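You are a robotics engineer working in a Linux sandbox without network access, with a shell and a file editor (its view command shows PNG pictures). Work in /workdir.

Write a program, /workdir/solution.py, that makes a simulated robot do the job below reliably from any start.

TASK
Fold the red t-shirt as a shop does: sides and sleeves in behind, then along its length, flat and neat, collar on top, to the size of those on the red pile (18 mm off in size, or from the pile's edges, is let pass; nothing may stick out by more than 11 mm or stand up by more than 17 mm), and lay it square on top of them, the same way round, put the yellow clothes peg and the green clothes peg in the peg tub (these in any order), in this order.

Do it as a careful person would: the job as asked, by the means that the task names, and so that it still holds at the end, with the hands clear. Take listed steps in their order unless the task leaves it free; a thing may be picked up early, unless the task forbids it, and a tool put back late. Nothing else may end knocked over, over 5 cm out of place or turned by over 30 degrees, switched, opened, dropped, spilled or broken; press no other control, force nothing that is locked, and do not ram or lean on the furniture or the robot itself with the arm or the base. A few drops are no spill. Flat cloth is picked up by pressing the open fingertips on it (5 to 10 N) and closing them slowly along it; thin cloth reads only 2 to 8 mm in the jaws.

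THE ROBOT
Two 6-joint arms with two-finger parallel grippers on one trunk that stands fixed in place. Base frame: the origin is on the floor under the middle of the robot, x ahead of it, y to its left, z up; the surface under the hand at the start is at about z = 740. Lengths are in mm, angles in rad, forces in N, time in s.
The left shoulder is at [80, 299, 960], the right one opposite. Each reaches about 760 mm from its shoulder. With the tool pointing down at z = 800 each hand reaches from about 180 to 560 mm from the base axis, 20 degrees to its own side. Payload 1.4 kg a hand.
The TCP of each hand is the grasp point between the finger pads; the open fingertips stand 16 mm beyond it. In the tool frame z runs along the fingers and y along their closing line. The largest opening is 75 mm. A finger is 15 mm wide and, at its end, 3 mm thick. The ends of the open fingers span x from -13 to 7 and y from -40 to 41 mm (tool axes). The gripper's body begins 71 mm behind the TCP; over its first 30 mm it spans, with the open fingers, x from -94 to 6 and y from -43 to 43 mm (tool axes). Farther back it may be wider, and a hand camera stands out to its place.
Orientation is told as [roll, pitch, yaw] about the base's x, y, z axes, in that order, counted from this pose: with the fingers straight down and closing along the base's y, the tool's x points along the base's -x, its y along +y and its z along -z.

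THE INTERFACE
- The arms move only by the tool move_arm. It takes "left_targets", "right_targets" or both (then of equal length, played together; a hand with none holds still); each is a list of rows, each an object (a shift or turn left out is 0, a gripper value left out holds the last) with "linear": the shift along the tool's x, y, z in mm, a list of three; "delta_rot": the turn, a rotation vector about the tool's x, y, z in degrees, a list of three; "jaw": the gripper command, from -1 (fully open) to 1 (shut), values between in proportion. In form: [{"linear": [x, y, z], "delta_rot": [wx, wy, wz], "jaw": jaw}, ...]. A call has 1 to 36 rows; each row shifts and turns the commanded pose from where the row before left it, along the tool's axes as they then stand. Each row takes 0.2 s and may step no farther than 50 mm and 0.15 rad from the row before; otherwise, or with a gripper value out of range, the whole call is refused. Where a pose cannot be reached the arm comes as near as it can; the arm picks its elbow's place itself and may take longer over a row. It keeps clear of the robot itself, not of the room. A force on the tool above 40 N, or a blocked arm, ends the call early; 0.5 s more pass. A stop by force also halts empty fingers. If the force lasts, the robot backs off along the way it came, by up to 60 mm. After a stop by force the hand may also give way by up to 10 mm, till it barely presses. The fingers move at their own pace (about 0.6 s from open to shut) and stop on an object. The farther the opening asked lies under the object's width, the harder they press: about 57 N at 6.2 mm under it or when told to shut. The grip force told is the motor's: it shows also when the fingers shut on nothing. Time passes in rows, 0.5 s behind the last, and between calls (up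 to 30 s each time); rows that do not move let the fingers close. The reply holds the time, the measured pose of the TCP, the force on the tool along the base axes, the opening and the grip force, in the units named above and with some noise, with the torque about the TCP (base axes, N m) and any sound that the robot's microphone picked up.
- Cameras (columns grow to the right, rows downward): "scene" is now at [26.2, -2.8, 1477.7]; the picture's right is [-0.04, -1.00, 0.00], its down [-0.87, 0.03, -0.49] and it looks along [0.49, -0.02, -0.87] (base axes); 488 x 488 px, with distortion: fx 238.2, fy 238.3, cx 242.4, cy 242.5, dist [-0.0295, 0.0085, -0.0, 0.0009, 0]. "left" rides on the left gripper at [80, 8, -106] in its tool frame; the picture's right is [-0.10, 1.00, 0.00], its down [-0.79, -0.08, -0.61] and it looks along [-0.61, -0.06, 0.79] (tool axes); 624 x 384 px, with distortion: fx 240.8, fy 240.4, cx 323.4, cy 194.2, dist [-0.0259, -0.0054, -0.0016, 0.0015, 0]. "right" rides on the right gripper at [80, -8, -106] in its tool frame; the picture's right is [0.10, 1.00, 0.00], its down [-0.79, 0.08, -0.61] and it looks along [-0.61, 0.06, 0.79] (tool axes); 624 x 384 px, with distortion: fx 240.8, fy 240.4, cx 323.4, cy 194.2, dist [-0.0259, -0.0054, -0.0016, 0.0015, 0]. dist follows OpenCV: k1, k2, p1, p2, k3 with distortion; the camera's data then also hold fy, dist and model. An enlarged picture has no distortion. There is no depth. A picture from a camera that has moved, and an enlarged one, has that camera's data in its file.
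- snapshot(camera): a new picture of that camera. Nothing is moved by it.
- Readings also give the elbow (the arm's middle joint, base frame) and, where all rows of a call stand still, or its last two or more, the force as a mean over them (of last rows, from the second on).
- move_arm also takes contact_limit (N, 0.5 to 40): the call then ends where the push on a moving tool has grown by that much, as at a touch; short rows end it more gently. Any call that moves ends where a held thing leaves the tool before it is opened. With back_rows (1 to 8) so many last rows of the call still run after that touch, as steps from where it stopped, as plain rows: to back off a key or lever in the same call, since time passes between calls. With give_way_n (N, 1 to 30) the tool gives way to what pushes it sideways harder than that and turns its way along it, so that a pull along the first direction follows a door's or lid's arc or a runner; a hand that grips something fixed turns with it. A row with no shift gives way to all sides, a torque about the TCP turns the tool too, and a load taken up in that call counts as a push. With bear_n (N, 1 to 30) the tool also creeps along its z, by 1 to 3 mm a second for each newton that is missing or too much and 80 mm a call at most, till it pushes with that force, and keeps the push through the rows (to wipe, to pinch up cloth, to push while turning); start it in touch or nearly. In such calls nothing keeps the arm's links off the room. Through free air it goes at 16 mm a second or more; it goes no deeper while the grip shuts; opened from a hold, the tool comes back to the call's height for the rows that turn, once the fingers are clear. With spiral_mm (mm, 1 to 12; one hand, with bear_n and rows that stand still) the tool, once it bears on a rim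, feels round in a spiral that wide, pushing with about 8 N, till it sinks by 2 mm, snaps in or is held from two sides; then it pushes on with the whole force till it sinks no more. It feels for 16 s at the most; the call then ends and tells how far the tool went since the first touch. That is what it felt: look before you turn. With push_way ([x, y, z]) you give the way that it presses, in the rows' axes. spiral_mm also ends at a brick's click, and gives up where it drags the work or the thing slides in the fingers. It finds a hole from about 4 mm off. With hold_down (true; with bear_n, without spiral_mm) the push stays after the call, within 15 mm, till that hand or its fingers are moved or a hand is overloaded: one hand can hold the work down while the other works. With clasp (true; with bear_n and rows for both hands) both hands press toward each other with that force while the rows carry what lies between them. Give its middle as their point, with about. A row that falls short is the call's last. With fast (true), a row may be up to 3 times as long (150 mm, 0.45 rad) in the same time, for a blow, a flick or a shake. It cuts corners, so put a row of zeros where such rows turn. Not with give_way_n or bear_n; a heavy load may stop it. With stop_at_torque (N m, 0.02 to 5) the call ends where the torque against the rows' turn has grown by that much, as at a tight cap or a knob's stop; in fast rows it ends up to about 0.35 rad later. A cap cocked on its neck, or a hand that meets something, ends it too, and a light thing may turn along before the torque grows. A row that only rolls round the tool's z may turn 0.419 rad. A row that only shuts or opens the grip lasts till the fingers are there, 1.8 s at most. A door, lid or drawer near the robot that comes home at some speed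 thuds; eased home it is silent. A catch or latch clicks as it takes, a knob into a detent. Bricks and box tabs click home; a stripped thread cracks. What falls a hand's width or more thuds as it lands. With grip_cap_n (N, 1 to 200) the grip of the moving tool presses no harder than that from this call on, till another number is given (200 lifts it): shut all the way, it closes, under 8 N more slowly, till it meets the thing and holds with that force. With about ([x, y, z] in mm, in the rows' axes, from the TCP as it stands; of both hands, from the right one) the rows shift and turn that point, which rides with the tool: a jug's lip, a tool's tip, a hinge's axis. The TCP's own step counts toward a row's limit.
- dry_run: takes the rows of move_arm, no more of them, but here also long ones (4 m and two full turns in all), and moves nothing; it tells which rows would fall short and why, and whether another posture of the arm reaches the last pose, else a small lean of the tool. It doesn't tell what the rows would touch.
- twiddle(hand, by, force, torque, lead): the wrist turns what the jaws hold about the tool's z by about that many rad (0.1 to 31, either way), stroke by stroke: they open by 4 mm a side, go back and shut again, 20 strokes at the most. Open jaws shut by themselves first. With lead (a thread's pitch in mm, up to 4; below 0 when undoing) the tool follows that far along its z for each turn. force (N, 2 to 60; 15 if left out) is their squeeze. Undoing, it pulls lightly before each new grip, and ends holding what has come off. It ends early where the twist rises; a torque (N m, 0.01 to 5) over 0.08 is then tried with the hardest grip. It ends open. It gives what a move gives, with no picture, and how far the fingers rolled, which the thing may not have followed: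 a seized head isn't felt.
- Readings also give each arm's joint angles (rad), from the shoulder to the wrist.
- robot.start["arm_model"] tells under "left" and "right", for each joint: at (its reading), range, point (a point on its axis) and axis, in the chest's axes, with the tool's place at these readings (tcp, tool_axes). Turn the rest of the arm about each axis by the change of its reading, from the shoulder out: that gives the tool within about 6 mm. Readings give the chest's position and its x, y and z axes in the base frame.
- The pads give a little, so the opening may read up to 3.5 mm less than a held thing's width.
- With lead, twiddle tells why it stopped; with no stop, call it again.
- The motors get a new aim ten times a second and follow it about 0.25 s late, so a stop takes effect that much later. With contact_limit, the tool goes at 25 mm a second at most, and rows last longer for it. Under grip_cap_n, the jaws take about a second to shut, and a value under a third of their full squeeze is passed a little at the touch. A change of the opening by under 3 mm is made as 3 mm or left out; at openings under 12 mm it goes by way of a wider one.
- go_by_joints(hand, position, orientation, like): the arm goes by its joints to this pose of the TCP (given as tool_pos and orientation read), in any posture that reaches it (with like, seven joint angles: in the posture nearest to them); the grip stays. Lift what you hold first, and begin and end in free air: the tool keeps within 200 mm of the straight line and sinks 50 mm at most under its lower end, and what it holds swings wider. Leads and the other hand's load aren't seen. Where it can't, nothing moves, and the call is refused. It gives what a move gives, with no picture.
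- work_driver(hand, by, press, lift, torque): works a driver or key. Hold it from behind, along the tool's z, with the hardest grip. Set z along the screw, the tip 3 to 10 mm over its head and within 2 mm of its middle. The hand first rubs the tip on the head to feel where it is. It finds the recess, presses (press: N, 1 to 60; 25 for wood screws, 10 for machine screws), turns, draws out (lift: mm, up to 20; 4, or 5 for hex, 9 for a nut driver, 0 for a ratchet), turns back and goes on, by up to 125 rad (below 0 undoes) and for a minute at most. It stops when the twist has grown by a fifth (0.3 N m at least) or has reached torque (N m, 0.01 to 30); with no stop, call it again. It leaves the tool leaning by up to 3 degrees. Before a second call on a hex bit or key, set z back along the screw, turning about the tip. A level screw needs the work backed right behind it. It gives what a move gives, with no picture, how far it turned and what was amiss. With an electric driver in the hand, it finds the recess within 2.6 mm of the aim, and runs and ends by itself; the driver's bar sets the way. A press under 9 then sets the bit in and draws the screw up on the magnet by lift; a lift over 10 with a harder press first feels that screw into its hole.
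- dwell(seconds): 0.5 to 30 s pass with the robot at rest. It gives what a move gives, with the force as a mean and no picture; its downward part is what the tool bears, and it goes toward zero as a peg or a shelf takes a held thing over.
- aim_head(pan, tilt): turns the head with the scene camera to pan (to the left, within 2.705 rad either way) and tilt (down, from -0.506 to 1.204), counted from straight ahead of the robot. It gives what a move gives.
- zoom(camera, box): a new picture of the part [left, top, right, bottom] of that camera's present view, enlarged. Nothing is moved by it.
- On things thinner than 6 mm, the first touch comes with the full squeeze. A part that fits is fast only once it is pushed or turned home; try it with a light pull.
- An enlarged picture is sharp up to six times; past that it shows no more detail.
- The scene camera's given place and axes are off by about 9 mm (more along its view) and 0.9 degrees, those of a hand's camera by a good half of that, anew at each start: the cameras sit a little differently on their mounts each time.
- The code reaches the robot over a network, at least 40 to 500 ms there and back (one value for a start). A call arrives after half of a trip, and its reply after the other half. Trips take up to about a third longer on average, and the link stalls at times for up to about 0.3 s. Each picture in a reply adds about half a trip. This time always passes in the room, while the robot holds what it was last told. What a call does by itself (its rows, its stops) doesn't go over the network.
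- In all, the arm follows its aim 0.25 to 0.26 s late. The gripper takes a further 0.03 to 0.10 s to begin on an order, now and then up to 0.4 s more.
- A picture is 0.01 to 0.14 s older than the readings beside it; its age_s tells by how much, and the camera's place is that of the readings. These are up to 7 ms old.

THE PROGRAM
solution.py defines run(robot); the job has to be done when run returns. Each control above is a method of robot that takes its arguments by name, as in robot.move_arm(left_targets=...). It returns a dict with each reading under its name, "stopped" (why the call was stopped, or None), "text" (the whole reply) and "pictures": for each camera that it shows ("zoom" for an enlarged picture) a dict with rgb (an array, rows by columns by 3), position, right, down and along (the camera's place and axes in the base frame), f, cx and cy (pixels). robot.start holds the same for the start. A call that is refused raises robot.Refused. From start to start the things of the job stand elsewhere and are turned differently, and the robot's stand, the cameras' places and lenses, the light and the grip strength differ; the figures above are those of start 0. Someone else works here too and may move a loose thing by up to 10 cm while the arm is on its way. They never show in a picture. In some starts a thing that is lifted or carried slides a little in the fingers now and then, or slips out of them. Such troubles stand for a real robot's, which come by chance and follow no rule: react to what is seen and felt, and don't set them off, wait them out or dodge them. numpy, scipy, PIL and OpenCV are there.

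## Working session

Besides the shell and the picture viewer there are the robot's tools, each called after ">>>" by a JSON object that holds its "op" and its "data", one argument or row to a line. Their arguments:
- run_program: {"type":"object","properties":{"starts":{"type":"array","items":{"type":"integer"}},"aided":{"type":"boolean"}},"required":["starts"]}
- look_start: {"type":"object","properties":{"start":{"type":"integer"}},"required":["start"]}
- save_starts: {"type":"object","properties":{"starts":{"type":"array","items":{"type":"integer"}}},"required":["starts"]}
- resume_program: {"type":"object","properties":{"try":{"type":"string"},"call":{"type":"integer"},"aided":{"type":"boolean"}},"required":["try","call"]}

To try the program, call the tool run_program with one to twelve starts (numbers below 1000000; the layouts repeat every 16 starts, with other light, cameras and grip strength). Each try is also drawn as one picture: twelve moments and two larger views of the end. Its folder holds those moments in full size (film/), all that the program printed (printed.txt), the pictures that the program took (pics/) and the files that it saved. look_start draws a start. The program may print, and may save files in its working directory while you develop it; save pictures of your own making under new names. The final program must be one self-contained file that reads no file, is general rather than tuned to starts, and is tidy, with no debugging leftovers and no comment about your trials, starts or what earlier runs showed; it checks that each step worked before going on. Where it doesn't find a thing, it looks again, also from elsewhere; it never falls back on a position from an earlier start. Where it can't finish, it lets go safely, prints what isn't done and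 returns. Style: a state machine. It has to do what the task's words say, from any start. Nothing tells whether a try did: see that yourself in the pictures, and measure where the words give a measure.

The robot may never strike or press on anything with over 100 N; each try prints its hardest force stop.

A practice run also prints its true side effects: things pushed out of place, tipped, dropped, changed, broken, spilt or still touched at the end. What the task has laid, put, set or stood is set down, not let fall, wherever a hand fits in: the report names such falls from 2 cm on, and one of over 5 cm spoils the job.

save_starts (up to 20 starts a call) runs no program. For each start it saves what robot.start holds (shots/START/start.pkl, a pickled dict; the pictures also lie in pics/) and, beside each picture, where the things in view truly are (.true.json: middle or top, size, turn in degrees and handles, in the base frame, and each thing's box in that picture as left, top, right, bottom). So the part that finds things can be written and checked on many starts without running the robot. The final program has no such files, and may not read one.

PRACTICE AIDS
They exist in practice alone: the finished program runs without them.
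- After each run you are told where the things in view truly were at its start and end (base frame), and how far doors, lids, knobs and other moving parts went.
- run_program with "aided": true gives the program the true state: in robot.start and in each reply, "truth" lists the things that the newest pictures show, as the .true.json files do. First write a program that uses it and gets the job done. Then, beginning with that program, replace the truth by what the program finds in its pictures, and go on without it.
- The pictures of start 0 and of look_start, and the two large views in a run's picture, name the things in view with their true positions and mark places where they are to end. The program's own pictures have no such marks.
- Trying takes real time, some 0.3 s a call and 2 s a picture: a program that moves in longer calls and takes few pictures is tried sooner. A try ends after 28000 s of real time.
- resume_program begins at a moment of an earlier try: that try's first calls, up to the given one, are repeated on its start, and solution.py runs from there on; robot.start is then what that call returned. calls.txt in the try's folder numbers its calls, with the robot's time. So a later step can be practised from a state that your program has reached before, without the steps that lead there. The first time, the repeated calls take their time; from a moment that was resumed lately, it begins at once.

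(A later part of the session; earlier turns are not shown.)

```bash
cd /workdir; cat dev/f4_job.py
```

```text
# ---------------------------------------------------------------- the job

PARK = {"left": (np.array([290.0, 230, 930]), attitude(-0.2)), "right": (np.array([230.0, -540, 930]), attitude(-0.9))}
STRIP_WIDTH = 208.0     # between the two side folds
COLLAR_PART = 242.0     # from the collar to the cross fold
RIDGE = 44.0            # of the cloth on each side of the cross fold, this much stands between the fingers
INSIDE, SPREAD, INWARD, LIFT, PINCH_PITCH = 48.0, 3.0, 0.3, "roll", 0.5
TAUT, HEIGHT, TRAVEL = 14, 213, 214
FETCH_FORCE, RETURN_FORCE = 9.0, 8.0
PEG_GRIP, PEG_LIFT = 28.0, 56.0


class Job:
    """The steps of the job. Each raises Trouble if it finds that it has not worked."""

    def __init__(self, robot):
        self.body = Body(robot)
        self.eyes = Eyes(self.body)
        self.left, self.right = self.body.arms["left"], self.body.arms["right"]
        self.shirt = self.home = self.pile = self.tub = self.lane = self.strip = self.load = None
        self.pegs = {}
        self.undone = {"shirt": "the shirt is not folded and laid on the pile"}
        self.undone.update({colour: f"the {colour} peg is not in the tub" for colour in PEGS})

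    # ------------------------------------------------------------ looking

    def park(self, sides=SIDES):
        self.body.travel({side: PARK[side] for side in sides})

    def views(self, side, spots, depth, margin):
        """The scene camera's view of some spots, then a hand camera's from over each, with the scene's between."""
        for spot in spots:
            yield self.eyes.close_up(spots, margin)
            try:
                yield self.eyes.look_at(side, at(spot, TABLE + 20), depth)
            except Barred:
                continue

    def seek(self, name, find, views):
        for view in views:
            found = find(view)
            seen(name, view, found)  # DEV
            if found is not None:
                return found
        raise Trouble(f"the {name} is not to be seen")

    def left_views(self):
        side = 240 if self.tub is None else max(240, self.tub.origin[1] + 40)
        return self.views("left", [(300, 200), (480, 190), (260, 90), (330, side), (560, 80)], 380, 190)

    def see_tub(self):
        self.tub = self.seek("tub", find_tub, self.left_views())

    def see_peg(self, colour):
        self.pegs[colour] = self.seek(colour + " peg", lambda view: find_peg(view, colour), self.left_views())

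    def pile_views(self, middle):
        return self.views("right", middle + np.array([[0, 0], [-70, 0], [70, 40]]), 400, 150)

    def see_pile(self, middle):
        """Finds the pile near a point: by its own top shirt, or by the print of the shirt laid on it."""
        def by_load(view):
            mark = find_print(view, PILE_TOP + 16, Frame(middle, self.pile.angle).place(self.load))
            return mark and mark.place(self.load.relate(Frame((0, 0), 0)))

        self.park()
        find = by_load if self.load else lambda view: find_pile(view, self.strip.frame if self.strip else self.shirt)
        self.pile = self.seek("pile", find, self.pile_views(middle))

    # ------------------------------------------------------------ getting ready

    def calibrate(self):
        """Finds the spread shirt, and on it how the arms and the cameras truly stand."""
        body, eyes = self.body, self.eyes
        self.park()
        aims = ((-0.3, 1.0), (-0.1, 1.1), (-0.5, 0.9))
        shirt = self.seek("spread shirt", find_flat_shirt, (eyes.aim(*aim) for aim in aims))
        overview, middle, shots = eyes.close_up(shirt.world(SHIRT)), shirt.origin[1], []
        for side, corners in (("right", ((320, max(middle - 250, -480)), (600, 0))),
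                              ("left", ((310, -190), (540, min(middle + 330, 170))))):
            arm = body.arms[side]
            for pose in survey_poses(arm, shirt, *corners, 12):
                try:
                    body.travel({side: pose}, {side: OPEN})
                except Barred:
                    continue
                shots.append((side, arm.joints, eyes.hand_picture(side)))
            self.park([side])
            eyes.fit_mount(side, [picture for hand, _, picture in shots if hand == side])
        self.shirt, misfits = eyes.fit_arms(shots, shirt)
        log('misfit', misfits, 'shirt', self.shirt.origin, np.degrees(self.shirt.angle))  # DEV
        if np.median(misfits) > 9:
            raise Trouble("the hands' pictures of the shirt do not agree")
        eyes.fit_scene(overview, self.shirt)
        eyes.scene()

    def survey(self):
        """Finds the pile and the tub, and picks a lane for the folding that both hands reach."""
        self.see_pile(self.shirt.world([170, -400]))
        self.home = self.pile
        self.see_tub()
        left_edge = min(17, rim(self.tub, TUB)[:, 1].min() - 30)
        hem = max(205, self.shirt.origin[0] - 45)
        slant = (hem - 205) / 500
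        self.lane = Frame((hem, left_edge - STRIP_WIDTH / 2 + 200 * slant), -slant)

    def clear_lane(self):
        """Sets aside any peg that lies in the lane."""
        def gap(peg):
            return room(self.lane.place(Frame((245, 0), 0)), (510, STRIP_WIDTH), rim(peg, PEG))

        for colour in PEGS:
            self.see_peg(colour)
        for colour in PEGS:
            if gap(self.pegs[colour]) > 16:
                continue
            others = np.vstack([rim(self.tub, TUB)] + [rim(self.pegs[c], PEG) for c in PEGS if c != colour])
            nearest = np.clip(self.shirt.origin[0], 235, 268) + 45
            spots = [Frame(xy, 0) for xy in product(np.arange(nearest, 420, 10),
                                                    self.tub.origin[1] + np.arange(-100, 135, 10))]
            spot = max(spots, key=lambda s: min(gap(s) - 10, room(s, (90, 50), others), 25)
                       - 0.02 * distance(s, self.pegs[colour]))
            self.move_peg(colour, lambda _: spot, TABLE)
            if gap(self.pegs[colour]) < 10:
                raise Trouble(f"the {colour} peg still lies in the way")

    # ------------------------------------------------------------ the shirt

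    def take_shirt(self):
        """Pinches the line of the left fold: the left hand at the hem, the right hand at the shoulder."""
        body, left, right = self.body, self.left, self.right
        self.park()
        shirt, share = fit_pattern(self.eyes.close_up(self.shirt.world(SHIRT), 110), Outline([SHIRT]), self.shirt, 120)
        log('shirt again', self.shirt.local(shirt.origin), np.degrees(shirt.angle - self.shirt.angle), share)  # DEV
        if share > 0.5 and distance(shirt, self.shirt) > 8:
            self.shirt = shirt
        shirt, top, us = self.shirt, np.array([450, STRIP_WIDTH / 2]), np.arange(13, 46, 4.0)
        hem = us[pinch_up(body, "left", [shirt.world([u, top[1]]) for u in us], shirt.angle, 0.9)]
        self.grips, self.ridge = np.array([hem, top[0]]), left.goal()[1].T @ at(heading(shirt.angle), 0)
        point = at(np.maximum(left.goal()[0][:2] + [3, 0], [215, -np.inf]), CLOTH + 30)
        body.glide({"left": (point, attitude(self.shirt.angle, -0.3, -0.7))})
        for _ in range(4):
            pull = next(d for d in range(400) if right.range_to(shirt.world(top - [d, 0])) < 632)
            if not pull:
                break
            point, shirt = self.draw_nearer(point, shirt, top, pull + 12)
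        shoulder = shirt.world(top)
        for lean in (-0.9, -1.05, None):
            try:
                pinch_up(body, "right", [shoulder], 0.7 * right.outward(shoulder) + 0.3 * shirt.angle)
                break
            except Barred:
                if lean is None:
                    raise
                body.glide({"left": (left.goal()[0] + [0, 12, 0], attitude(self.shirt.angle, -0.3, lean))})

    def draw_nearer(self, point, shirt, top, pull):
        """Draws the shirt by its hem, back and then up, and looks where its shoulder has come to."""
        heights = np.arange(330.0)
        hanging = np.sqrt(heights ** 2 + 340 * heights)
        gains = hanging - 170 * np.arcsinh(hanging / 170)
        back = min(pull, point[0] - 215)
        height = np.interp(np.interp(point[2] - CLOTH, heights, gains) + pull - back, gains, heights)
        point = at(point[:2] - [back, 0], CLOTH + height)
        self.body.glide({"left": (point, attitude(self.shirt.angle, -0.3, -0.7))})
        guess = shirt.place(Frame((-pull, 0), 0))
        outward = self.right.outward(guess.world(top))
        self.body.travel({"right": (at(guess.world(top) - 100 * heading(outward - 0.1), CLOTH + 130),
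                                    attitude(outward - 0.2, 0.2))})
        corner = Outline([SHIRT], lambda u, v: (u > 300) & (v > 50))
        shirt, share = fit_pattern(self.eyes.hand_view("right"), corner, guess, 70, 0.4)
        log('upper', point, guess.world(top), shirt.world(top), np.degrees(shirt.angle), share)  # DEV
        return point, shirt if share > 0.3 else guess

    def fold_sides(self):
        """Hangs the shirt from the left fold and lays it down to and fro, so that both sides come to lie behind."""
        body, lane, span, middle = self.body, self.lane, np.ptp(self.grips), self.grips.mean()
        starts = {side: arm.goal() for side, arm in body.arms.items()}
        line = starts["right"][0] - starts["left"][0]
        taut, along = span + TAUT, at(heading(lane.angle), 0)
        turn_at, height, run = STRIP_WIDTH / 2 - 7 - TRAVEL, HEIGHT, 230.0
        top = at(lane.world([middle, turn_at + run]), TABLE + 395)

        def hands(left, right):
            return {"left": (top, attitude(lane.angle, *left)), "right": (top, attitude(lane.angle + right[0], *right[1:]))}

        def sweep(count, first, last, place):
            paths = {side: [] for side in SIDES}
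            for t in fractions(count):
                centre, direction, length = place(t)
                for side, sign in zip(SIDES, SIGNS):
                    paths[side].append((centre - sign * length / 2 * unit(direction), blend(first[side], last[side], t)[1]))
            carry(body, paths)

        def lift(t):
            early, centre = min(1, 2 * t), starts["left"][0] + line / 2
            direction = at(heading(bearing(line) + t * wrap(lane.angle - bearing(line))),
                           (1 - early) * line[2] / span + early * 0.1)
            return (centre + (top - centre) * [t, t, min(1, 1.3 * t)], direction,
                    np.interp(t, [0, 1], [np.linalg.norm(line), taut]))

        def lay_side(t):
            out = run * (1 - t)
            z = np.interp(out, [0, 115, 195, run], [height, height + 112, 382, 395])
            return at(lane.world([middle, turn_at + out]), TABLE + z), along + 0.1 * np.clip((z - 290) / 105, 0, 1) * UP, taut

        def lay_front(t):
            z = TABLE + 13 + (1 - t) * (height - 13) + 10 * np.sin(np.pi * t)
            return at(lane.world([middle, turn_at + t * TRAVEL]), z), along, np.interp(t, [0.8, 1], [taut, span + 5])

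        high, low = hands((0, -0.7), (0.3, 0.5)), hands((-0.1, -0.95), (0.15, 0.5))
        sweep(15, starts, high, lift)
        sweep(13, high, low, lay_side)
        sweep(13, low, hands((-0.4, -0.3), (0.3, 0.55, -0.2)), lay_front)
        withdraw(body, SIDES)
        self.see_strip()

    def see_strip(self):
        self.park()
        view = self.eyes.close_up(self.lane.world(rectangle(500, 260) + [250, 0]))
        self.strip = strip = Strip(cloth_outline(view, TABLE + 5, self.pile), self.lane)
        seen('strip', view, strip.frame); log('strip widths', strip.widths, 'length', strip.length, 'edges', strip.edges(245))  # DEV
        if strip.length < 440 or strip.widths.min() < 160 or strip.widths.max() > 250:
            raise Trouble("the sides of the shirt did not fold in")

    def fetch_pile(self):
        """Slides the pile up beside the shirt, where both hands reach over it."""
        outline = self.strip.frame.world(self.strip.outline)
        goal = Frame((max(335, self.shirt.origin[0] + 55), 0), max(self.strip.frame.angle, 0) + 0.05)
        beside = goal.local(outline)
        goal = goal.place(Frame((0, beside[np.abs(beside[:, 0]) < 140, 1].min() - PILE[1] / 2 - 14), 0))
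        if "pile" not in self.undone:
            self.see_pile(self.pile.origin)
            self.home, self.undone["pile"] = self.pile, "the pile is not back in its place"
        for attempt in range(5):
            off = goal.relate(self.pile)
            log('pile off', off.origin, np.degrees(off.angle))  # DEV
            if attempt and abs(off.origin[0]) < 10 and -12 < off.origin[1] < 10 and abs(off.angle) < 0.07:
                return
            aim = goal.place(Frame((0, -min(4, distance(goal, self.pile) / 40)), 0))
            slide(self.body, self.pile, aim, PILE_TOP, FETCH_FORCE)
            self.see_pile(aim.origin)
        if distance(goal, self.pile) > 30:
            raise Trouble("the pile does not come beside the shirt")

    def take_middle(self):
        """Pinches up all layers across the middle of the strip; the first pinch only raises the ridge."""
        body, frame, u = self.body, self.strip.frame, self.strip.length - COLLAR_PART
        edges = self.strip.edges(u)
        half = max(np.ptp(edges) / 2 - INSIDE, 48)
        line = frame.place(Frame((u, edges.mean()), 0))
        poses = {side: (at(line.world([0, sign * half]), CLOTH + 5), attitude(line.angle - sign * np.pi / 2, PINCH_PITCH))
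                 for side, sign in zip(SIDES, SIGNS)}
        body.travel({s: (poses[s][0] + at(25 * sign * line.axes[1], 90), poses[s][1]) for s, sign in zip(SIDES, SIGNS)})
        for attempt, force in enumerate((8, 10, 10)):
            pinch(body, poses, 66, force)
            log('grip widths', [arm.width for arm in body.arms.values()])  # DEV
            if attempt and all(arm.holds(5.7 if attempt == 1 else 4.5) for arm in body.arms.values()):
                self.hold = Hold(body, line)
                return
            body.grip(SIDES, 66)
        raise Trouble("the pinch does not take all layers of the shirt")

    def lay_on_pile(self):
        """Lifts the strip by its middle, so that it doubles, and lays it on the pile from the collar end on."""
        hold, pile, hang = self.hold, self.pile.place(Frame((0, 4), 0.03)), COLLAR_PART - RIDGE
        line, collar = Frame(hold.knot[:2], hold.knot[3]), PILE[0] / 2 + 3

        def over_lane(u, height, trail, inward):
            return [*line.world([u, 0]), TABLE + height, line.angle, trail, inward * INWARD]

        def over_pile(back, height, trail, inward):
            return [*pile.world([collar - back * hang, 0]), PILE_TOP + height * hang, pile.angle, trail, inward * INWARD]

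        back = max(-200, 245 - line.origin[0])
        if LIFT == "roll":
            lift = [over_lane(-40, 90, 0.1, 0.3), over_lane(back + 60, 130, 0.2, 0.5), over_lane(back, 130, 0.3, 0.5),
                    over_lane(back + 90, 235, 0.2, 1), over_lane(back + 110, 275, 0.2, 1)]
        elif LIFT == "peel":
            lift = [over_lane(25, 90, 0.1, 0.5), over_lane(70, 190, 0.1, 1), over_lane(70, 275, 0.2, 1)]
        else:
            lift = [over_lane(0, 90, 0.1, 0.5), over_lane(0, 275, 0.2, 1)]
        hold.move(lift, 24)
        shot(self, 'c2')  # DEV
        hold.move([over_pile(0.08, 1.17, 0.3, 1), over_pile(-0.07, 1.15, 0.3, 1)], 22)
        shot(self, 'c3')  # DEV
        hold.move([over_pile(*knot) for knot in ((-0.04, 1.0, 0.3, 1), (0.26, 0.885, 0.3, 1), (0.61, 0.6, 0.35, 0.8),
                                                 (0.91, 0.25, 0.35, 0.3), (1.02, 0.06, 0.35, 0))], 16)
        hold.release()

    def check_shirt(self):
        """Measures the folded shirt against the pile."""
        self.park()
        pile, view = self.pile, self.eyes.close_up(self.pile.world(rectangle(*PILE)), 50)
        mark = find_print(view, PILE_TOP + 16, pile)
        seen('load', view, mark)  # DEV
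        if mark is None:
            raise Trouble("the shirt's front does not show on the pile")
        self.load = pile.relate(mark)
        outline = pile.local(cloth_outline(view, PILE_TOP + 8))
        log('packet', outline.min(axis=0), outline.max(axis=0), np.ptp(outline, axis=0), 'print', self.load.origin, np.degrees(self.load.angle))  # DEV
        if (np.abs(outline).max(axis=0) > np.divide(PILE, 2) + 30).any():
            raise Trouble("the shirt does not lie square on the pile")
        del self.undone["shirt"]

    def return_pile(self):
        """Slides the pile, with the shirt on it, back to where it stood."""
        for _ in range(3):
            off = self.home.relate(self.pile)
            log('home off', off.origin, np.degrees(off.angle))  # DEV
            if np.linalg.norm(off.origin) < 33 and abs(off.angle) < 0.42:
                self.undone.pop("pile", None)
                return
            aim = Frame(self.home.origin + 6 * unit(self.pile.origin - self.home.origin), self.home.angle)
            slide(self.body, self.pile, aim, PILE_TOP + 8, RETURN_FORCE)
            self.pile = aim
            self.see_pile(aim.origin)
        raise Trouble("the pile does not go back to its place")

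    # ------------------------------------------------------------ the pegs

    def take_peg(self, colour, goal, level):
        """Grips a peg, after a last look from just above it, and lifts it. Returns the fingers' pitch."""
        body, arm = self.body, self.left
        for _ in range(5):
            peg = self.pegs[colour]
            z = TUB_FLOOR if room(self.tub, TUB, peg.origin) < 0 else TABLE
            pitch = min(np.arange(-0.5, 0.51, 0.1), key=lambda p: 0.3 * abs(p) + 2 * peg_pose(arm, peg, z, p)[0]
                        + min(peg_pose(arm, goal, level, p)[0], 9))
            pose = peg_pose(arm, peg, z, pitch)[1]
            if pose is None:
                raise Trouble(f"the {colour} peg is out of reach")
            body.travel({"left": (pose[0] + 75 * UP, pose[1])}, {"left": 48})
            view = self.eyes.hand_view("left")
            found = find_peg(view, colour)
            seen(colour + ' peg', view, found)  # DEV
            if found is None:
                self.see_peg(colour)
                continue
            self.pegs[colour] = found
            if distance(found, peg) < 12 and abs(np.sin(found.angle - peg.angle)) < 0.2:
                break
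        else:
            raise Trouble(f"the {colour} peg does not stay in view")
        point = at(found.origin, pose[0][2])
        tool = spun(pose[1], wrap(2 * (found.angle - peg.angle)) / 2)
        log('peg pose', point, np.degrees(facing(tool)), tool[:, 2] * 100)  # DEV
        body.follow({"left": [(point + height * UP, tool) for height in (60, 45, 30, 18, 8, 0)]})
        body.grip(["left"], 0, grip_cap_n=PEG_GRIP)
        body.follow({"left": [(point + share * PEG_LIFT * UP, tool) for share in fractions(3)]})
        if not arm.holds(10):
            raise Trouble(f"the {colour} peg is not in the fingers")
        return pitch

    def move_peg(self, colour, find_goal, level):
        """Carries a peg low to a goal and sets it down there. find_goal is given the hand's view, if there is one."""
        body, arm, goal = self.body, self.left, find_goal(None)
        pitch = self.take_peg(colour, goal, level)
        for _ in range(4):
            pose = peg_pose(arm, goal, level + 2, pitch)[1]
            if pose is None:
                raise Trouble(f"the place for the {colour} peg is out of reach")
            point, tool = pose
            body.travel({"left": (at(point, TABLE + 2 + PEG_LIFT), tool)})
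            err(body, "left")  # DEV
            before, goal = goal, find_goal(self.eyes.hand_view("left"))
            if not arm.holds(10):
                raise Trouble(f"the {colour} peg slipped out of the fingers")
            if distance(before, goal) < 12 and abs(np.sin(goal.angle - before.angle)) < 0.15:
                break
        point, tool = at(goal.origin, point[2]), spun(tool, wrap(2 * (goal.angle - before.angle)) / 2)
        body.follow({"left": [(point + height * UP, tool) for height in (46, 34, 22, 10, 0)]})
        err(body, "left")  # DEV
        body.grip(["left"], arm.width + 13, grip_cap_n=200)
        body.follow({"left": [(point + height * UP, tool) for height in (12, 30, 55, 85)]})
        self.pegs[colour] = goal
        self.see_near(colour)

    def see_near(self, colour):
        """Looks for a peg with the left hand as it stands, and failing that from elsewhere."""
        views = chain([self.eyes.hand_view("left")], self.left_views())
        self.pegs[colour] = self.seek(colour + " peg", lambda view: find_peg(view, colour), views)

    def in_tub(self, colour):
        return bool((np.abs(self.tub.local(rim(self.pegs[colour], PEG))) < np.divide(TUB, 2) + 4).all())

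    def berth(self, colour, view):
        """The place for a peg along one side of the tub: the side that the other peg leaves free."""
        if view is not None:
            tub = find_tub(view)
            seen('tub', view, tub)  # DEV
            self.tub = tub or self.seek("tub", find_tub, self.left_views())
        other = next(self.pegs[c] for c in PEGS if c != colour)
        away = other.origin if room(self.tub, TUB, other.origin) < 0 else self.left.base
        return self.tub.place(Frame((0, -np.copysign(17, self.tub.local(away)[1])), 0))

    def put_pegs(self):
        """Puts each peg in the tub, unless it is seen to lie there."""
        self.park()
        self.see_tub()
        for colour in PEGS:
            self.see_peg(colour)
        for colour in PEGS:
            if not self.in_tub(colour):
                self.move_peg(colour, lambda view: self.berth(colour, view), TUB_FLOOR)
            if not self.in_tub(colour):
                raise Trouble(f"the {colour} peg does not lie in the tub")
            self.undone.pop(colour, None)

    # ------------------------------------------------------------ ending

    def let_go(self):
        """Sets down what the hands hold, opens them and takes them clear."""
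        def ground(point):
            for frame, size, level in ((self.pile, np.add(PILE, 40), PILE_TOP + 12), (self.tub, np.add(TUB, 20), TUB_RIM)):
                if frame is not None and room(frame, size, point) < 0:
                    return level
            return TABLE + 6

        def shift(sides, height):
            goals = {side: self.body.arms[side].goal() for side in sides}
            if goals:
                self.body.glide({s: (at(point, height(point)), tool) for s, (point, tool) in goals.items()})

        self.body.wait(0.6)
        holding = [side for side, arm in self.body.arms.items() if arm.holds()]
        for step in (lambda: shift(holding, ground), lambda: self.body.grip(SIDES, 45, grip_cap_n=200),
                     lambda: shift(SIDES, lambda point: max(point[2], TABLE + 150)),
                     lambda: self.park(["left"]), lambda: self.park(["right"])):
            try:
                step()
            except (Trouble, self.body.robot.Refused):
                continue


# state: (tries, the state that follows, the state to go on with when all tries have failed)
STATES = {
    "calibrate": (2, "survey", None),
    "survey": (2, "clear_lane", None),
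    "clear_lane": (3, "take_shirt", "take_shirt"),
    "take_shirt": (2, "fold_sides", "put_pegs"),
    "fold_sides": (1, "fetch_pile", "put_pegs"),
    "fetch_pile": (2, "take_middle", "return_pile"),
    "take_middle": (2, "lay_on_pile", "return_pile"),
    "lay_on_pile": (1, "check_shirt", "check_shirt"),
    "check_shirt": (1, "return_pile", "return_pile"),
    "return_pile": (2, "put_pegs", "put_pegs"),
    "put_pegs": (5, None, None),
}


def run(robot):
    job, state, failures = Job(robot), "calibrate", 0
    while state:
        tries, following, fallback = STATES[state]
        try:
            getattr(job, state)()
            state, failures = following, 0
        except (Trouble, robot.Refused) as trouble:
            print(f"{state}: {str(trouble)[:200]}")
            job.let_go()
            state, failures = (state, failures + 1) if failures + 1 < tries else (fallback, 0)
    job.let_go()
    print("Not done: " + "; ".join(job.undone.values()) + "." if job.undone else "Done.")
```

```bash
cd /workdir; cat dev/f1_core.py
```

```text
"""Folds the red t-shirt, lays it on the pile, then puts the two clothes pegs in the tub."""
from itertools import chain, islice, product

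import cv2
import numpy as np
from scipy.optimize import least_squares
from scipy.spatial import cKDTree
from scipy.spatial.transform import Rotation

# Lengths are in mm, angles in rad, forces in N.
TABLE = 740.0
CLOTH = TABLE + 2.5
SIDES, SIGNS = ("left", "right"), (1, -1)
UP = np.array([0.0, 0.0, 1.0])


class Trouble(Exception):
    """A step did not work."""


class Barred(Trouble):
    """A move was not begun, since an arm could not have made it."""


# ---------------------------------------------------------------- geometry

def unit(v):
    v = np.asarray(v, float)
    return v / np.linalg.norm(v)


def heading(angle):
    return np.array([np.cos(angle), np.sin(angle)])


def bearing(v):
    return float(np.arctan2(v[1], v[0]))


def wrap(angle):
    return (angle + np.pi) % (2 * np.pi) - np.pi


def at(xy, z):
    return np.array([xy[0], xy[1], z], float)


def skew(a):
    return np.array([[0, -a[2], a[1]], [a[2], 0, -a[0]], [-a[1], a[0], 0]], float)


def turn(vector):
    return cv2.Rodrigues(np.asarray(vector, float))[0]


def turn_vector(matrix):
    return Rotation.from_matrix(matrix).as_rotvec()


def dot(a, b):
    return (a * b).sum(axis=-1)


def cross(a, b):
    return a[..., [1, 2, 0]] * b[..., [2, 0, 1]] - a[..., [2, 0, 1]] * b[..., [1, 2, 0]]


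def attitude(yaw, pitch=0.0, lean=0.0):
    """Tool axes: the hand camera faces `yaw`; the fingers are tipped that way by `pitch`, and to its left by `lean`."""
    return turn([0, 0, yaw]) @ turn([lean, 0, 0]) @ turn([0, -pitch, 0]) @ np.diag([-1.0, 1.0, -1.0])


def spun(tool, angle):
    return turn(angle * UP) @ tool


def tipped(tool, way):
    """The tool with its fingers tipped toward a level direction, by that vector's length."""
    return turn([way[1], -way[0], 0]) @ tool


def facing(tool):
    """The yaw and the pitch of an attitude."""
    return bearing(tool[:, 1]) - np.pi / 2, float(np.arctan2(-tool[2, 0], -tool[2, 2]))


def blend(a, b, t):
    """The pose at fraction t of the way from pose a to pose b."""
    return a[0] + t * (b[0] - a[0]), a[1] @ turn(t * turn_vector(a[1].T @ b[1]))


def stride(a, b):
    return np.linalg.norm(b[0] - a[0]), np.linalg.norm(turn_vector(a[1].T @ b[1]))


class Frame:
    """A place and a direction on the table; u runs along the direction and v to its left."""

    def __init__(self, origin, angle):
        self.origin, self.angle = np.array(origin[:2], float), float(angle)
        self.axes = np.array([heading(angle), heading(angle + np.pi / 2)])

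    def world(self, uv):
        return np.asarray(uv, float) @ self.axes + self.origin

    def local(self, xy):
        return (np.asarray(xy, float)[..., :2] - self.origin) @ self.axes.T

    def place(self, frame):
        """Where a frame lies that is given in this one's terms."""
        return Frame(self.world(frame.origin), self.angle + frame.angle)

    def relate(self, frame):
        """A frame in this one's terms."""
        return Frame(self.local(frame.origin), wrap(frame.angle - self.angle))


def distance(a, b):
    return float(np.linalg.norm(a.origin - b.origin))


def rectangle(length, width):
    return np.array([[1, 1], [1, -1], [-1, -1], [-1, 1]]) * [length / 2, width / 2]


def room(frame, size, points):
    """How far the nearest of some points lies outside a rectangle centred on a frame."""
    gaps = np.abs(frame.local(np.atleast_2d(points))) - np.divide(size, 2)
    return float((np.linalg.norm(np.maximum(gaps, 0), axis=1) + np.minimum(gaps.max(axis=1), 0)).min())


def fractions(count):
    return np.arange(1, count + 1) / count


def resample(knots, step):
    """Rows at even steps along a line of knots; the first three columns count as the place."""
    knots = np.array(knots, float)
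    lengths = np.r_[0, np.cumsum(np.linalg.norm(np.diff(knots[:, :3], axis=0), axis=1) + 1e-6)]
    marks = lengths[-1] * fractions(int(lengths[-1] / step) + 1)
    return np.stack([np.interp(marks, lengths, column) for column in knots.T], axis=1)


# ---------------------------------------------------------------- arms

JOINTS = [0, 1, 3, 4, 5, 6]
FRICTION = np.radians([0.4, 0.3, 0.92, 0.95, 0.78, 0.74])
SHOULDER_FRICTION = np.radians([0, 0.12, 0, 0, 0, 0])
STIFFNESS = np.array([80.0, 80.0, 80.0, 10.0, 10.0, 10.0])
FLEX = np.array([0.06, 0.15, 0.55])
TIP = np.array([0.0, 0.0, 16.0])
OPEN = 75.0
PLATE = np.array([169.0, 841.0])
HAND_PARTS = np.array([[80, 0, -106, 23], [6, 62, -75, 8], [6, -62, -75, 8], [-94, 62, -75, 8], [-94, -62, -75, 8]])
HAND_BULK = np.array([[-44, 0, -150, 43], [-44, 0, -120, 24], [0, 0, -110, 14], [40, 0, -108, 14], [80, 0, -106, 16],
                      [-16, 0, -45, 15], [-5, 0, 0, 15]] + [[x, y, -85, 15] for x in (-75, -44, -13) for y in (-42, 0, 42)])
TURNS = np.array(list(product(np.arange(-8, 9) * 0.07, repeat=3)))
SHOULDER_OUT, UPPER_ARM, FOREARM, FOREARM_BENT, WRIST, HAND, HAND_BENT = 20.0, 264.0, 252.3, 0.2404, 74.0, 182.4, 44.0


class Arm:
    """One arm: its joints as read and as commanded, and how its true pose differs from the readings."""

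    def __init__(self, side, start):
        model = start["arm_model"][side]
        chest = np.array(start["chest position"])
        self.side = side
        self.zero = np.array(model["at"])[JOINTS]
        self.points = np.array(model["point"])[JOINTS] + chest
        self.axes = np.array([unit(model["axis"][j]) for j in JOINTS])
        self.skews = [(skew(a), skew(a) @ skew(a)) for a in self.axes]
        self.limits = np.array(model["range"])[JOINTS] + [0.07, -0.07]
        self.limits[2, 0] = FOREARM_BENT + 0.3
        self.tcp = np.array(model["tcp"]) + chest
        self.tool = Rotation.from_matrix(np.array(model["tool_axes"]).T).as_matrix()
        self.base = self.points[0, :2]
        self.offset, self.flex = np.zeros(6), FLEX.copy()
        picture = start["pictures"][side]
        self.eye = self.tool.T @ (picture["position"] - self.tcp)
        self.eye_axes = self.tool.T @ camera_axes(picture)
        self.opening = OPEN
        self.read(start)
        self.rest()

    def read(self, reply):
        self.joints = np.array(reply[self.side + "_joint angles"])[JOINTS]
        self.width = reply[self.side + "_width"]
        self.force = np.array(reply[self.side + "_wrist_force"])

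    def rest(self):
        """Takes the arm's present readings for what it was last told."""
        self.aim, self.command = self.joints, self.chain(self.joints)[:2]

    def chain(self, q):
        """TCP, tool axes, joint points and joint axes of the rigid arm."""
        spin, shift = np.eye(3), np.zeros(3)
        points, axes = np.empty((6, 3)), np.empty((6, 3))
        for j, angle in enumerate(q - self.zero):
            points[j], axes[j] = spin @ self.points[j] + shift, spin @ self.axes[j]
            spin = spin @ (np.eye(3) + np.sin(angle) * self.skews[j][0] + (1 - np.cos(angle)) * self.skews[j][1])
            shift = points[j] - spin @ self.points[j]
        return spin @ self.tcp + shift, spin @ self.tool, points, axes

    def unchain(self, point, tools):
        """Elbow-up joint angles of the rigid arm that put the fingertips at a point, for each of some attitudes."""
        x, z, sign = tools[..., 0], tools[..., 2], self.axes[0, 2]
        wrist = point - HAND_BENT * x - HAND * z - at(self.base, self.points[1, 2])
        facing = np.arctan2(wrist[:, 1], wrist[:, 0])
        out = np.c_[np.cos(facing), np.sin(facing), np.zeros(len(x))]
        tilt = np.arctan2(dot(z, out), -z[:, 2])
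        level = -np.cos(tilt)[:, None] * out - np.sin(tilt)[:, None] * UP
        far, high = dot(wrist, out) - SHOULDER_OUT - WRIST * np.sin(tilt), wrist[:, 2] + WRIST * np.cos(tilt)
        elbow = np.arccos(np.clip((far ** 2 + high ** 2 - UPPER_ARM ** 2 - FOREARM ** 2)
                                  / (2 * UPPER_ARM * FOREARM), -1, 1))
        shoulder = np.arctan2(far, high) - np.arctan2(FOREARM * np.sin(elbow), UPPER_ARM + FOREARM * np.cos(elbow))
        return np.c_[sign * facing, shoulder, elbow + FOREARM_BENT, np.pi - tilt - shoulder - elbow - FOREARM_BENT,
                     np.pi / 2 - sign * np.arcsin(dot(z, cross(UP, out))),
                     sign * np.arctan2(dot(x, cross(z, level)), dot(x, level))]

    def weight(self, q):
        """Torque of the arm's own weight about the shoulder, elbow and wrist, in N m."""
        tcp, tool, points, axes = self.chain(q)
        centres = np.array([(points[1] + points[2]) / 2, (points[2] + points[3]) / 2, points[3], points[4],
                            tcp + tool @ [-35, 0, -100]])
        masses = np.array([1.2, 1.0, 0.45, 0.4, 0.8]) * 9.81e-3
        return np.array([masses[j - 1:] @ cross(centres[j - 1:] - points[j], -UP) @ axes[j] for j in (1, 2, 3)])

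    def bend(self, q):
        """True joint angles less the read ones."""
        return self.offset + np.radians(np.r_[0, self.flex * self.weight(q), 0, 0])

    def friction(self, q):
        """How far a turning joint trails its command."""
        return FRICTION + SHOULDER_FRICTION * abs(self.weight(q)[0])

    def give(self, q, force):
        """How far the soft joints must be commanded beyond q for the fingertips to press with a force."""
        tcp, tool, points, axes = self.chain(q)
        return cross(axes, tcp + tool @ TIP - points) @ force / 1000 / STIFFNESS

    def clears_plate(self, q):
        """Whether the hand's camera and body, commanded to q, stay off the robot's base plate."""
        tcp, tool = self.chain(q)[:2]
        gaps = (tcp + HAND_PARTS[:, :3] @ tool.T)[:, [0, 2]] - PLATE
        return bool((gaps.max(axis=1) > HAND_PARTS[:, 3]).all())

    def bulk(self, q):
        """Balls (centre and radius) that fill the arm and its hand."""
        tcp, tool, points, _ = self.chain(q)
        links = np.vstack([np.linspace(points[j], points[j + 1], count) for j, count in ((1, 9), (2, 9), (3, 3))])
        return np.vstack([np.c_[links, np.full(len(links), 46)], np.c_[tcp + HAND_BULK[:, :3] @ tool.T, HAND_BULK[:, 3]]])

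    def pose(self, q=None):
        """True pose of the point between the fingertips, at the present joint readings unless others are given."""
        q = self.joints if q is None else q
        tcp, tool = self.chain(q + self.bend(q))[:2]
        return tcp + tool @ TIP, tool

    def goal(self):
        return self.pose(self.aim)

    def outward(self, point):
        return bearing(point[:2] - self.base)

    def range_to(self, point):
        return float(np.linalg.norm(point[:2] - self.base))

    def holds(self, least=1.0):
        """Whether the fingers were told to shut and have something between them."""
        return self.opening == 0 and self.width >= least

    def first_of(self, point, tools):
        """Joint readings for the first of some attitudes that the arm's joints and the base plate allow at a point."""
        angles = self.unchain(point, tools)
        parts = point + (HAND_PARTS[:, :3] - TIP) @ tools.transpose(0, 2, 1)
        chosen = angles[0]
        for _ in range(2):
            readings = angles - self.bend(chosen)
            (tcp, tool), (tip, true_tool) = self.chain(chosen)[:2], self.pose(chosen)
            gaps = (tcp + ((parts - tip) @ true_tool + TIP) @ tool.T)[..., [0, 2]] - PLATE
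            good = ((readings > self.limits[:, 0]) & (readings < self.limits[:, 1])).all(axis=1)
            good &= (angles[:, 2] > self.limits[2, 0]) & (gaps.max(axis=2) > HAND_PARTS[:, 3] + 3).all(axis=1)
            if not good.any():
                return None
            chosen = readings[np.argmax(good)]
        return chosen

    def solve(self, pose, yield_by=0.0):
        """Joint readings that bring the fingertips to a pose, or None.

        The hand turns away from the attitude as far as it must, by yield_by at most; it rather tips outward or inward.
        """
        point, tool = pose
        q = self.first_of(point, tool[None])
        if q is not None or not yield_by:
            return q
        tips = np.outer(np.arange(0.015, yield_by, 0.015), [1, -1]).ravel()
        others = TURNS[np.linalg.norm(TURNS, axis=1) < yield_by]
        turns = np.vstack([tips[:, None] * at(heading(self.outward(point) - np.pi / 2), 0), others])
        order = np.argsort(np.r_[np.abs(tips), 1.4 * np.linalg.norm(others, axis=1) + 0.05])
        return self.first_of(point, Rotation.from_rotvec(turns[order]).as_matrix() @ tool)

    def reach(self, pose, yield_by=0.0):
        q = self.solve(pose, yield_by)
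        if q is None:
            raise Barred(f"the {self.side} hand cannot reach {np.round(pose[0])}")
        return q


def clearance(balls, others):
    return float((np.linalg.norm(balls[:, None, :3] - others[:, :3], axis=2) - balls[:, 3:] - others[:, 3]).min())


class Body:
    """Moves the arms along true poses, making up for the joints' friction."""

    def __init__(self, robot):
        self.robot = robot
        self.arms = {side: Arm(side, robot.start) for side in SIDES}

    def take(self, reply):
        for arm in self.arms.values():
            arm.read(reply)
        return reply

    def wait(self, seconds):
        return self.take(self.robot.dwell(seconds=seconds))

    def send(self, tracks, widths=None, **options):
        """Commands joint tracks of equal length as rows, with an opening for each row if given."""
        poses = {s: [self.arms[s].command] + [self.arms[s].chain(q)[:2] for q in tracks[s]] for s in tracks}
        rows, reached = {s: [] for s in tracks}, {s: [] for s in tracks}
        for i in range(len(next(iter(tracks.values())))):
            strides = [stride(poses[s][i], poses[s][i + 1]) for s in tracks]
            parts = int(max(max(length / 49, angle / 0.147) for length, angle in strides)) + 1
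            for s in tracks:
                before = poses[s][i]
                for k in range(1, parts + 1):
                    after = blend(poses[s][i], poses[s][i + 1], k / parts)
                    row = step_row(before, after)
                    if widths and s in widths:
                        row["jaw"] = jaw(widths[s][i])
                    rows[s].append(row)
                    reached[s].append(after)
                    before = after
        total = len(next(iter(rows.values())))
        for first in range(0, total, 36):
            targets = {s + "_targets": rows[s][first:first + 36] for s in tracks}
            verdict = self.robot.dry_run(**targets)["text"]
            if "fall short" in verdict:
                if not first:
                    raise Barred(verdict)
                for s in tracks:
                    self.arms[s].aim = self.arms[s].joints
                raise Trouble(verdict)
            reply = self.take(self.robot.move_arm(**targets, **options))
            for s in tracks:
                self.arms[s].command = reached[s][min(first + 36, total) - 1]
                if widths and s in widths:
< truncated lines 360-410 >
...s()}, **options)

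    def grip(self, sides, opening, **options):
        """Sets the opening of some hands and leaves the arms as they are."""
        for side in sides:
            self.arms[side].opening = opening
        return self.take(self.robot.move_arm(**{s + "_targets": [{"jaw": jaw(opening)}] for s in sides}, **options))


def step_row(before, after):
    return {"linear": (before[1].T @ (after[0] - before[0])).tolist(),
            "delta_rot": np.degrees(turn_vector(before[1].T @ after[1])).tolist()}


def jaw(width):
    return float(np.clip(1 - 2 * width / OPEN, -1, 1))


# ---------------------------------------------------------------- cameras

def camera_axes(picture):
    return Rotation.from_matrix(np.array([picture["right"], picture["down"], picture["along"]]).T).as_matrix()


class View:
    """A picture with the true place and axes of its camera."""

    def __init__(self, picture, place, axes):
        self.rgb, self.place, self.axes = picture["rgb"], place, axes
        self.focus = np.array([picture["f"], picture.get("fy", picture["f"])], float)
        self.centre = np.array([picture["cx"], picture["cy"]], float)
        self.lens = np.array(picture.get("dist", np.zeros(5)), float)

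    def project(self, points):
        local = (np.asarray(points, float) - self.place) @ self.axes
        depth = np.maximum(local[..., 2], 1e-3)
        x, y = local[..., 0] / depth, local[..., 1] / depth
        k1, k2, p1, p2, k3 = self.lens
        r = np.minimum(x * x + y * y, 3.0)
        gain = 1 + r * (k1 + r * (k2 + r * k3))
        bent = np.stack([x * gain + 2 * p1 * x * y + p2 * (r + 2 * x * x),
                         y * gain + p1 * (r + 2 * y * y) + 2 * p2 * x * y], -1)
        return bent * self.focus + self.centre

    def sights(self, pixels):
        """Lines of sight in the camera's own axes."""
        flat = ((np.asarray(pixels, float).reshape(-1, 2) - self.centre) / self.focus)[:, None]
        flat = cv2.undistortPointsIter(flat, np.eye(3), self.lens, None, None, (3, 20, 1e-7))[:, 0]
        return np.c_[flat, np.ones(len(flat))]

    def onto(self, pixels, z):
        rays = self.sights(pixels) @ self.axes.T
        return self.place[:2] + rays[:, :2] * ((z - self.place[2]) / np.minimum(rays[:, 2], -1e-3))[:, None]

    def plan(self, frame, us, vs, z):
        """The picture as seen from above on the level z: rows are the u and columns the v of a frame."""
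        grid = frame.world(np.stack(np.meshgrid(us, vs, indexing="ij"), -1))
        pixels = self.project(np.dstack([grid, np.full(grid.shape[:2], z)])).astype(np.float32)
        return cv2.remap(self.rgb, pixels[..., 0], pixels[..., 1], cv2.INTER_LINEAR)


def channels(rgb, blur=0.7):
    return cv2.split(cv2.GaussianBlur(rgb.astype(np.float32), (0, 0), blur))


def is_red(rgb):
    r, g, b = channels(rgb)
    return (g < 0.62 * r) & (b < 0.62 * r) & (b > 0.45 * g) & (r > 45)


def red_edges(rgb):
    """Pixels, to a fraction, where red meets something lighter."""
    r, g, _ = channels(rgb)
    level = g - 0.65 * r
    dark = cv2.dilate((r < 70).astype(np.uint8), np.ones((3, 3))) > 0
    found = []
    for down, right in ((1, 0), (0, 1)):
        a, b = level[:level.shape[0] - down, :level.shape[1] - right], level[down:, right:]
        rows, cols = np.nonzero((a * b < 0) & (np.abs(a - b) > 5) & ~dark[:a.shape[0], :a.shape[1]])
        t = a[rows, cols] / (a[rows, cols] - b[rows, cols])
        found.append(np.c_[cols + t * right, rows + t * down])
    return np.vstack(found)


# ---------------------------------------------------------------- the shirt's pattern and calibration on it

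# u runs from the hem to the collar, v from the middle to one side.
HALF_SHIRT = np.array([[0, 182], [295, 182], [281, 220], [379, 281], [388, 274.5], [429, 206], [457, 152],
                       [487, 73], [499, 57], [488, 35]], float)
SHIRT = np.vstack([HALF_SHIRT, [[483.5, 0]], HALF_SHIRT[::-1] * [1, -1]])
PRINT = np.array([[291, -42.5], [291, 42.5], [377, 42.5], [377, -42.5]])
FINGER_ENDS = np.array([[3.2, -38.6, 16.0], [3.2, 38.6, 16.0]])


class Outline:
    """Closed lines on the table, as close points with their normals."""

    def __init__(self, polygons, keep=None):
        points, normals = [], []
        for polygon in polygons:
            for a, b in zip(polygon, np.roll(polygon, -1, axis=0)):
                count = int(np.linalg.norm(b - a) / 1.5) + 1
                points.append(a + (b - a) * (np.arange(count)[:, None] + 0.5) / count)
                normals.append(np.tile(unit(b - a)[::-1] * [1, -1], (count, 1)))
        self.points, self.normals = np.vstack(points), np.vstack(normals)
        if keep:
            kept = keep(*self.points.T)
            self.points, self.normals = self.points[kept], self.normals[kept]
        self.tree = cKDTree(self.points)


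def register(view, outline, pivot, spread, scales, start=None):
    """The shift and the turn about a pivot that make a camera see the cloth's edges on an outline.

    Returns them (mm, degrees), the number of edge pixels that fit, and the information matrix.
    """
    pixels = red_edges(view.rgb)
    x = np.zeros(6) if start is None else np.array(start, float)
    if len(pixels) < 30:
        return x, 0, np.zeros((6, 6))
    sights = view.sights(pixels) @ view.axes.T
    prior = np.diag(np.repeat(spread, 3) ** -2.0)
    for scale in scales:
        spin = turn(np.radians(x[3:]))
        place, rays = pivot + spin @ (view.place - pivot) + x[:3], sights @ spin.T
        rays = rays[rays[:, 2] < -0.15]
        spots = place + rays * ((CLOTH - place[2]) / rays[:, 2])[:, None]
        gap, nearest = outline.tree.query(spots[:, :2])
        normals = outline.normals[nearest]
        planes = np.c_[normals, -(normals * rays[:, :2]).sum(axis=1) / rays[:, 2]]
        per_mm = view.focus[0] * rays[:, 2] / (CLOTH - place[2]) / np.linalg.norm(planes, axis=1)
        errors = ((spots[:, :2] - outline.points[nearest]) * normals).sum(axis=1) * per_mm
        slopes = np.c_[planes, np.radians(cross(spots - pivot - x[:3], planes))] * per_mm[:, None]
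        weights = (gap * per_mm < 5 * scale) / (scale ** 2 + errors ** 2) / 12
        information = (slopes.T * weights) @ slopes
        x = x - np.linalg.solve(information + prior, (slopes.T * weights) @ errors + prior @ x)
    return x, int((gap * per_mm < 1.5).sum()), information


COARSE = [25, 20, 16, 12, 10, 8, 6, 5, 4, 3, 2, 2, 1.5, 1, 1, 0.8, 0.8]


def finger_pixels(pictures, expected):
    """Where the two open fingertips show in a hand camera: the tops of what stays dark in all its pictures."""
    light = np.percentile([p["rgb"].max(axis=2) for p in pictures], 75, axis=0).astype(np.float32)
    found = []
    for u, v in np.round(expected).astype(int):
        patch = cv2.resize(light[v - 30:v + 45, u - 30:u + 30], None, fx=4, fy=4, interpolation=cv2.INTER_LINEAR)
        dark = patch < (np.percentile(patch, 4) + np.median(patch[:60])) / 2
        count, labels, stats, _ = cv2.connectedComponentsWithStats(dark.astype(np.uint8))
        if count < 2:
            return expected
        rows, cols = np.nonzero(labels == 1 + np.argmax(stats[1:, cv2.CC_STAT_AREA]))
        top = rows < rows.min() + 8
        found.append([u - 30 + (cols[top].mean() - 1.5) / 4, v - 30 + (rows.min() - 2) / 4])
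    return np.array(found)


class Eyes:
    """The cameras, and the calibration that puts them and the two arms in one frame."""

    def __init__(self, body):
        self.body, self.robot = body, body.robot
        self.shift, self.spin = np.zeros(3), np.eye(3)
        self.whole = None

    def scene_view(self, picture):
        axes = camera_axes(picture)
        return View(picture, picture["position"] + axes @ self.shift, axes @ self.spin)

    def aim(self, pan, tilt):
        self.body.take(self.robot.aim_head(pan=pan, tilt=tilt))
        return self.scene()

    def scene(self):
        self.whole = self.scene_view(self.robot.snapshot(camera="scene")["pictures"]["scene"])
        return self.whole

    def close_up(self, points, margin=30.0):
        """An enlarged scene picture of the part of the table that holds some points."""
        corners = [at(p + np.array(d) * margin, z) for p in np.asarray(points, float)[:, :2]
                   for d in ((1, 1), (1, -1), (-1, 1), (-1, -1)) for z in (TABLE, TABLE + 50)]
        pixels = self.whole.project(corners)
        size = np.array(self.whole.rgb.shape[1::-1]) - 1
        half = min(max(np.ptp(pixels, axis=0).max() / 2, 42), size.min() / 2)
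        middle = np.clip((pixels.min(axis=0) + pixels.max(axis=0)) / 2, half, size - half)
        box = [int(v) for v in np.r_[middle - half, middle + half]]
        return self.scene_view(self.robot.zoom(camera="scene", box=box)["pictures"]["zoom"])

    def hand_picture(self, side):
        return self.robot.snapshot(camera=side)["pictures"][side]

    def hand_view(self, side, picture=None, joints=None):
        arm = self.body.arms[side]
        tip, tool = arm.pose(joints)
        picture = self.hand_picture(side) if picture is None else picture
        return View(picture, tip + tool @ (arm.eye - TIP), tool @ arm.eye_axes)

    def look_at(self, side, point, depth):
        """Takes a hand to where its camera has a point clear of the fingers, and returns that view."""
        arm = self.body.arms[side]
        tool = attitude(arm.outward(point), np.clip((arm.range_to(point) - 370) / 400, -0.3, 0.6))
        self.body.travel({side: (point - tool @ (arm.eye - TIP + [-0.28 * depth, 0, depth]), tool)})
        return self.hand_view(side)

    def fit_scene(self, view, shirt):
        """Corrects the scene camera so that it sees the flat shirt at a given place."""
        outline = Outline([shirt.world(SHIRT), shirt.world(PRINT)])
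        x, fitting, _ = register(view, outline, view.place, (10.0, 1.0), COARSE)
        given = view.axes @ self.spin.T
        self.shift = self.shift + given.T @ x[:3]
        view.place, view.axes = view.place + x[:3], turn(np.radians(x[3:])) @ view.axes
        self.spin = given.T @ view.axes
        return fitting

    def fit_mount(self, side, pictures):
        """Places a hand camera by where it sees its own open fingertips."""
        arm = self.body.arms[side]
        view = View(pictures[0], arm.eye, arm.eye_axes)
        rays = view.sights(finger_pixels(pictures, view.project(FINGER_ENDS))) @ arm.eye_axes.T
        depths = np.linalg.lstsq(np.c_[-rays[0], rays[1]], FINGER_ENDS[1] - FINGER_ENDS[0], rcond=None)[0]
        eye = FINGER_ENDS.mean(axis=0) - (rays * depths[:, None]).mean(axis=0)
        if np.linalg.norm(eye - arm.eye) < 32:
            arm.eye = eye

    def fit_arms(self, shots, shirt):
        """Fits the joints' errors and the shirt's place to hand pictures of the flat shirt.

        shots holds (side, joint readings, picture). Returns the shirt's place and each picture's misfit in mm.
        """
        arms, seen = self.body.arms, shirt
        mounts = {side: (arm.eye.copy(), arm.eye_axes.copy()) for side, arm in arms.items()}
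        spread = np.r_[[1.0, 1.5, 1.5, 2.5, 2.5, 2.5], [0.06, 0.2, 0.5], [0.6] * 3]
        spread = np.r_[spread, spread, 15.0, 15.0, 1.0]
        x, scatter = np.zeros(27), np.diag([1.8] * 3 + [0.3] * 3) ** 2
        for wide in (True, False, False):
            outline, equations = Outline([shirt.world(SHIRT), shirt.world(PRINT)]), []
            for side, joints, picture in shots:
                arm, view = arms[side], self.hand_view(side, picture, joints)
                tip, tool = arm.pose(joints)
                starts = [np.zeros(6)] + ([np.r_[0, 0, 0, 4 * d] for d in np.vstack([np.eye(3), -np.eye(3)])] * wide)
                fits = [register(view, outline, tip, (15.0, 4.0), COARSE[0 if wide else 4:], s) for s in starts]
                change, fitting, information = max(fits, key=lambda fit: fit[1])
                _, _, points, axes = arm.chain(joints + arm.bend(joints))
                by_joint = np.c_[np.radians(cross(axes, tip - points)), axes].T
                slopes, first = np.zeros((6, 27)), 12 * SIDES.index(side)
                slopes[:, first:first + 12] = np.c_[by_joint, by_joint[:, 1:4] * arm.weight(joints),
                                                    np.vstack([np.zeros((3, 3)), tool])]
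                slopes[:2, 24:26] = -np.eye(2)
                slopes[:, 26] = -np.r_[np.radians(cross(UP, tip - at(shirt.origin, 0))), UP]
                noise = np.linalg.inv(information + 1e-4 * np.eye(6)) + scatter * (1 if fitting > 150 else 100)
                equations.append((np.linalg.inv(np.linalg.cholesky(noise)), slopes, change + slopes @ x))
            trust = np.ones(len(equations))
            for _ in range(8):
                rows = np.vstack([t * w @ s for t, (w, s, _) in zip(trust, equations)] + [np.diag(1 / spread)])
                sides = np.concatenate([t * w @ c for t, (w, _, c) in zip(trust, equations)] + [np.zeros(27)])
                x = np.linalg.lstsq(rows, sides, rcond=None)[0]
                trust = np.array([(1 + np.sum((w @ (s @ x - c)) ** 2) / 12) ** -0.5 for w, s, c in equations])
            for side, values in zip(SIDES, x[:24].reshape(2, 12)):
                arm, spin = arms[side], turn(np.radians(values[9:]))
                arm.offset, arm.flex = np.radians(values[:6]), FLEX + values[6:9]
                arm.eye, arm.eye_axes = TIP + spin @ (mounts[side][0] - TIP), spin @ mounts[side][1]
            shirt = Frame(seen.origin + x[24:26], seen.angle + np.radians(x[26]))
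        return shirt, np.array([np.linalg.norm((s @ x - c)[:3]) for _, s, c in equations])


def survey_poses(arm, shirt, corner, far_corner, count):
    """Varied poses over a part of the table from which the hand's camera sees much of the shirt's outline."""
    chance = np.random.default_rng(7)
    marks = Outline([shirt.world(SHIRT), shirt.world(PRINT)]).points[::12]
    marks = np.c_[marks, np.full(len(marks), CLOTH)]
    poses = []
    for k in range(count):
        share = np.array([k * 0.618 % 1, (k + 0.5) / count])
        point = at(corner + share * np.subtract(far_corner, corner), TABLE + (280 if k % 4 == 2 else 100))
        options = []
        for _ in range(6):
            yaw = arm.outward(point) + chance.uniform(-1.3, 1.3)
            q = arm.solve((point, attitude(yaw, *chance.uniform(-0.2, 0.2, 2))), 0.75)
            if q is not None:
                tool = arm.pose(q)[1]
                local = (marks - point - tool @ (arm.eye - TIP)) @ tool @ arm.eye_axes
                flat = local[:, :2] / np.maximum(local[:, 2:], 1)
                seen = flat[(np.abs(flat[:, 0]) < 1.2) & (flat[:, 1] > -0.72) & (flat[:, 1] < -0.05)]
                if len(seen) > 8:
                    options.append((np.linalg.det(np.cov(seen.T)) * len(seen), (point, tool)))
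        if options:
            poses.append(max(options, key=lambda option: option[0])[1])
    return sorted(poses, key=lambda pose: bearing(-pose[1][:2, 0]))
```

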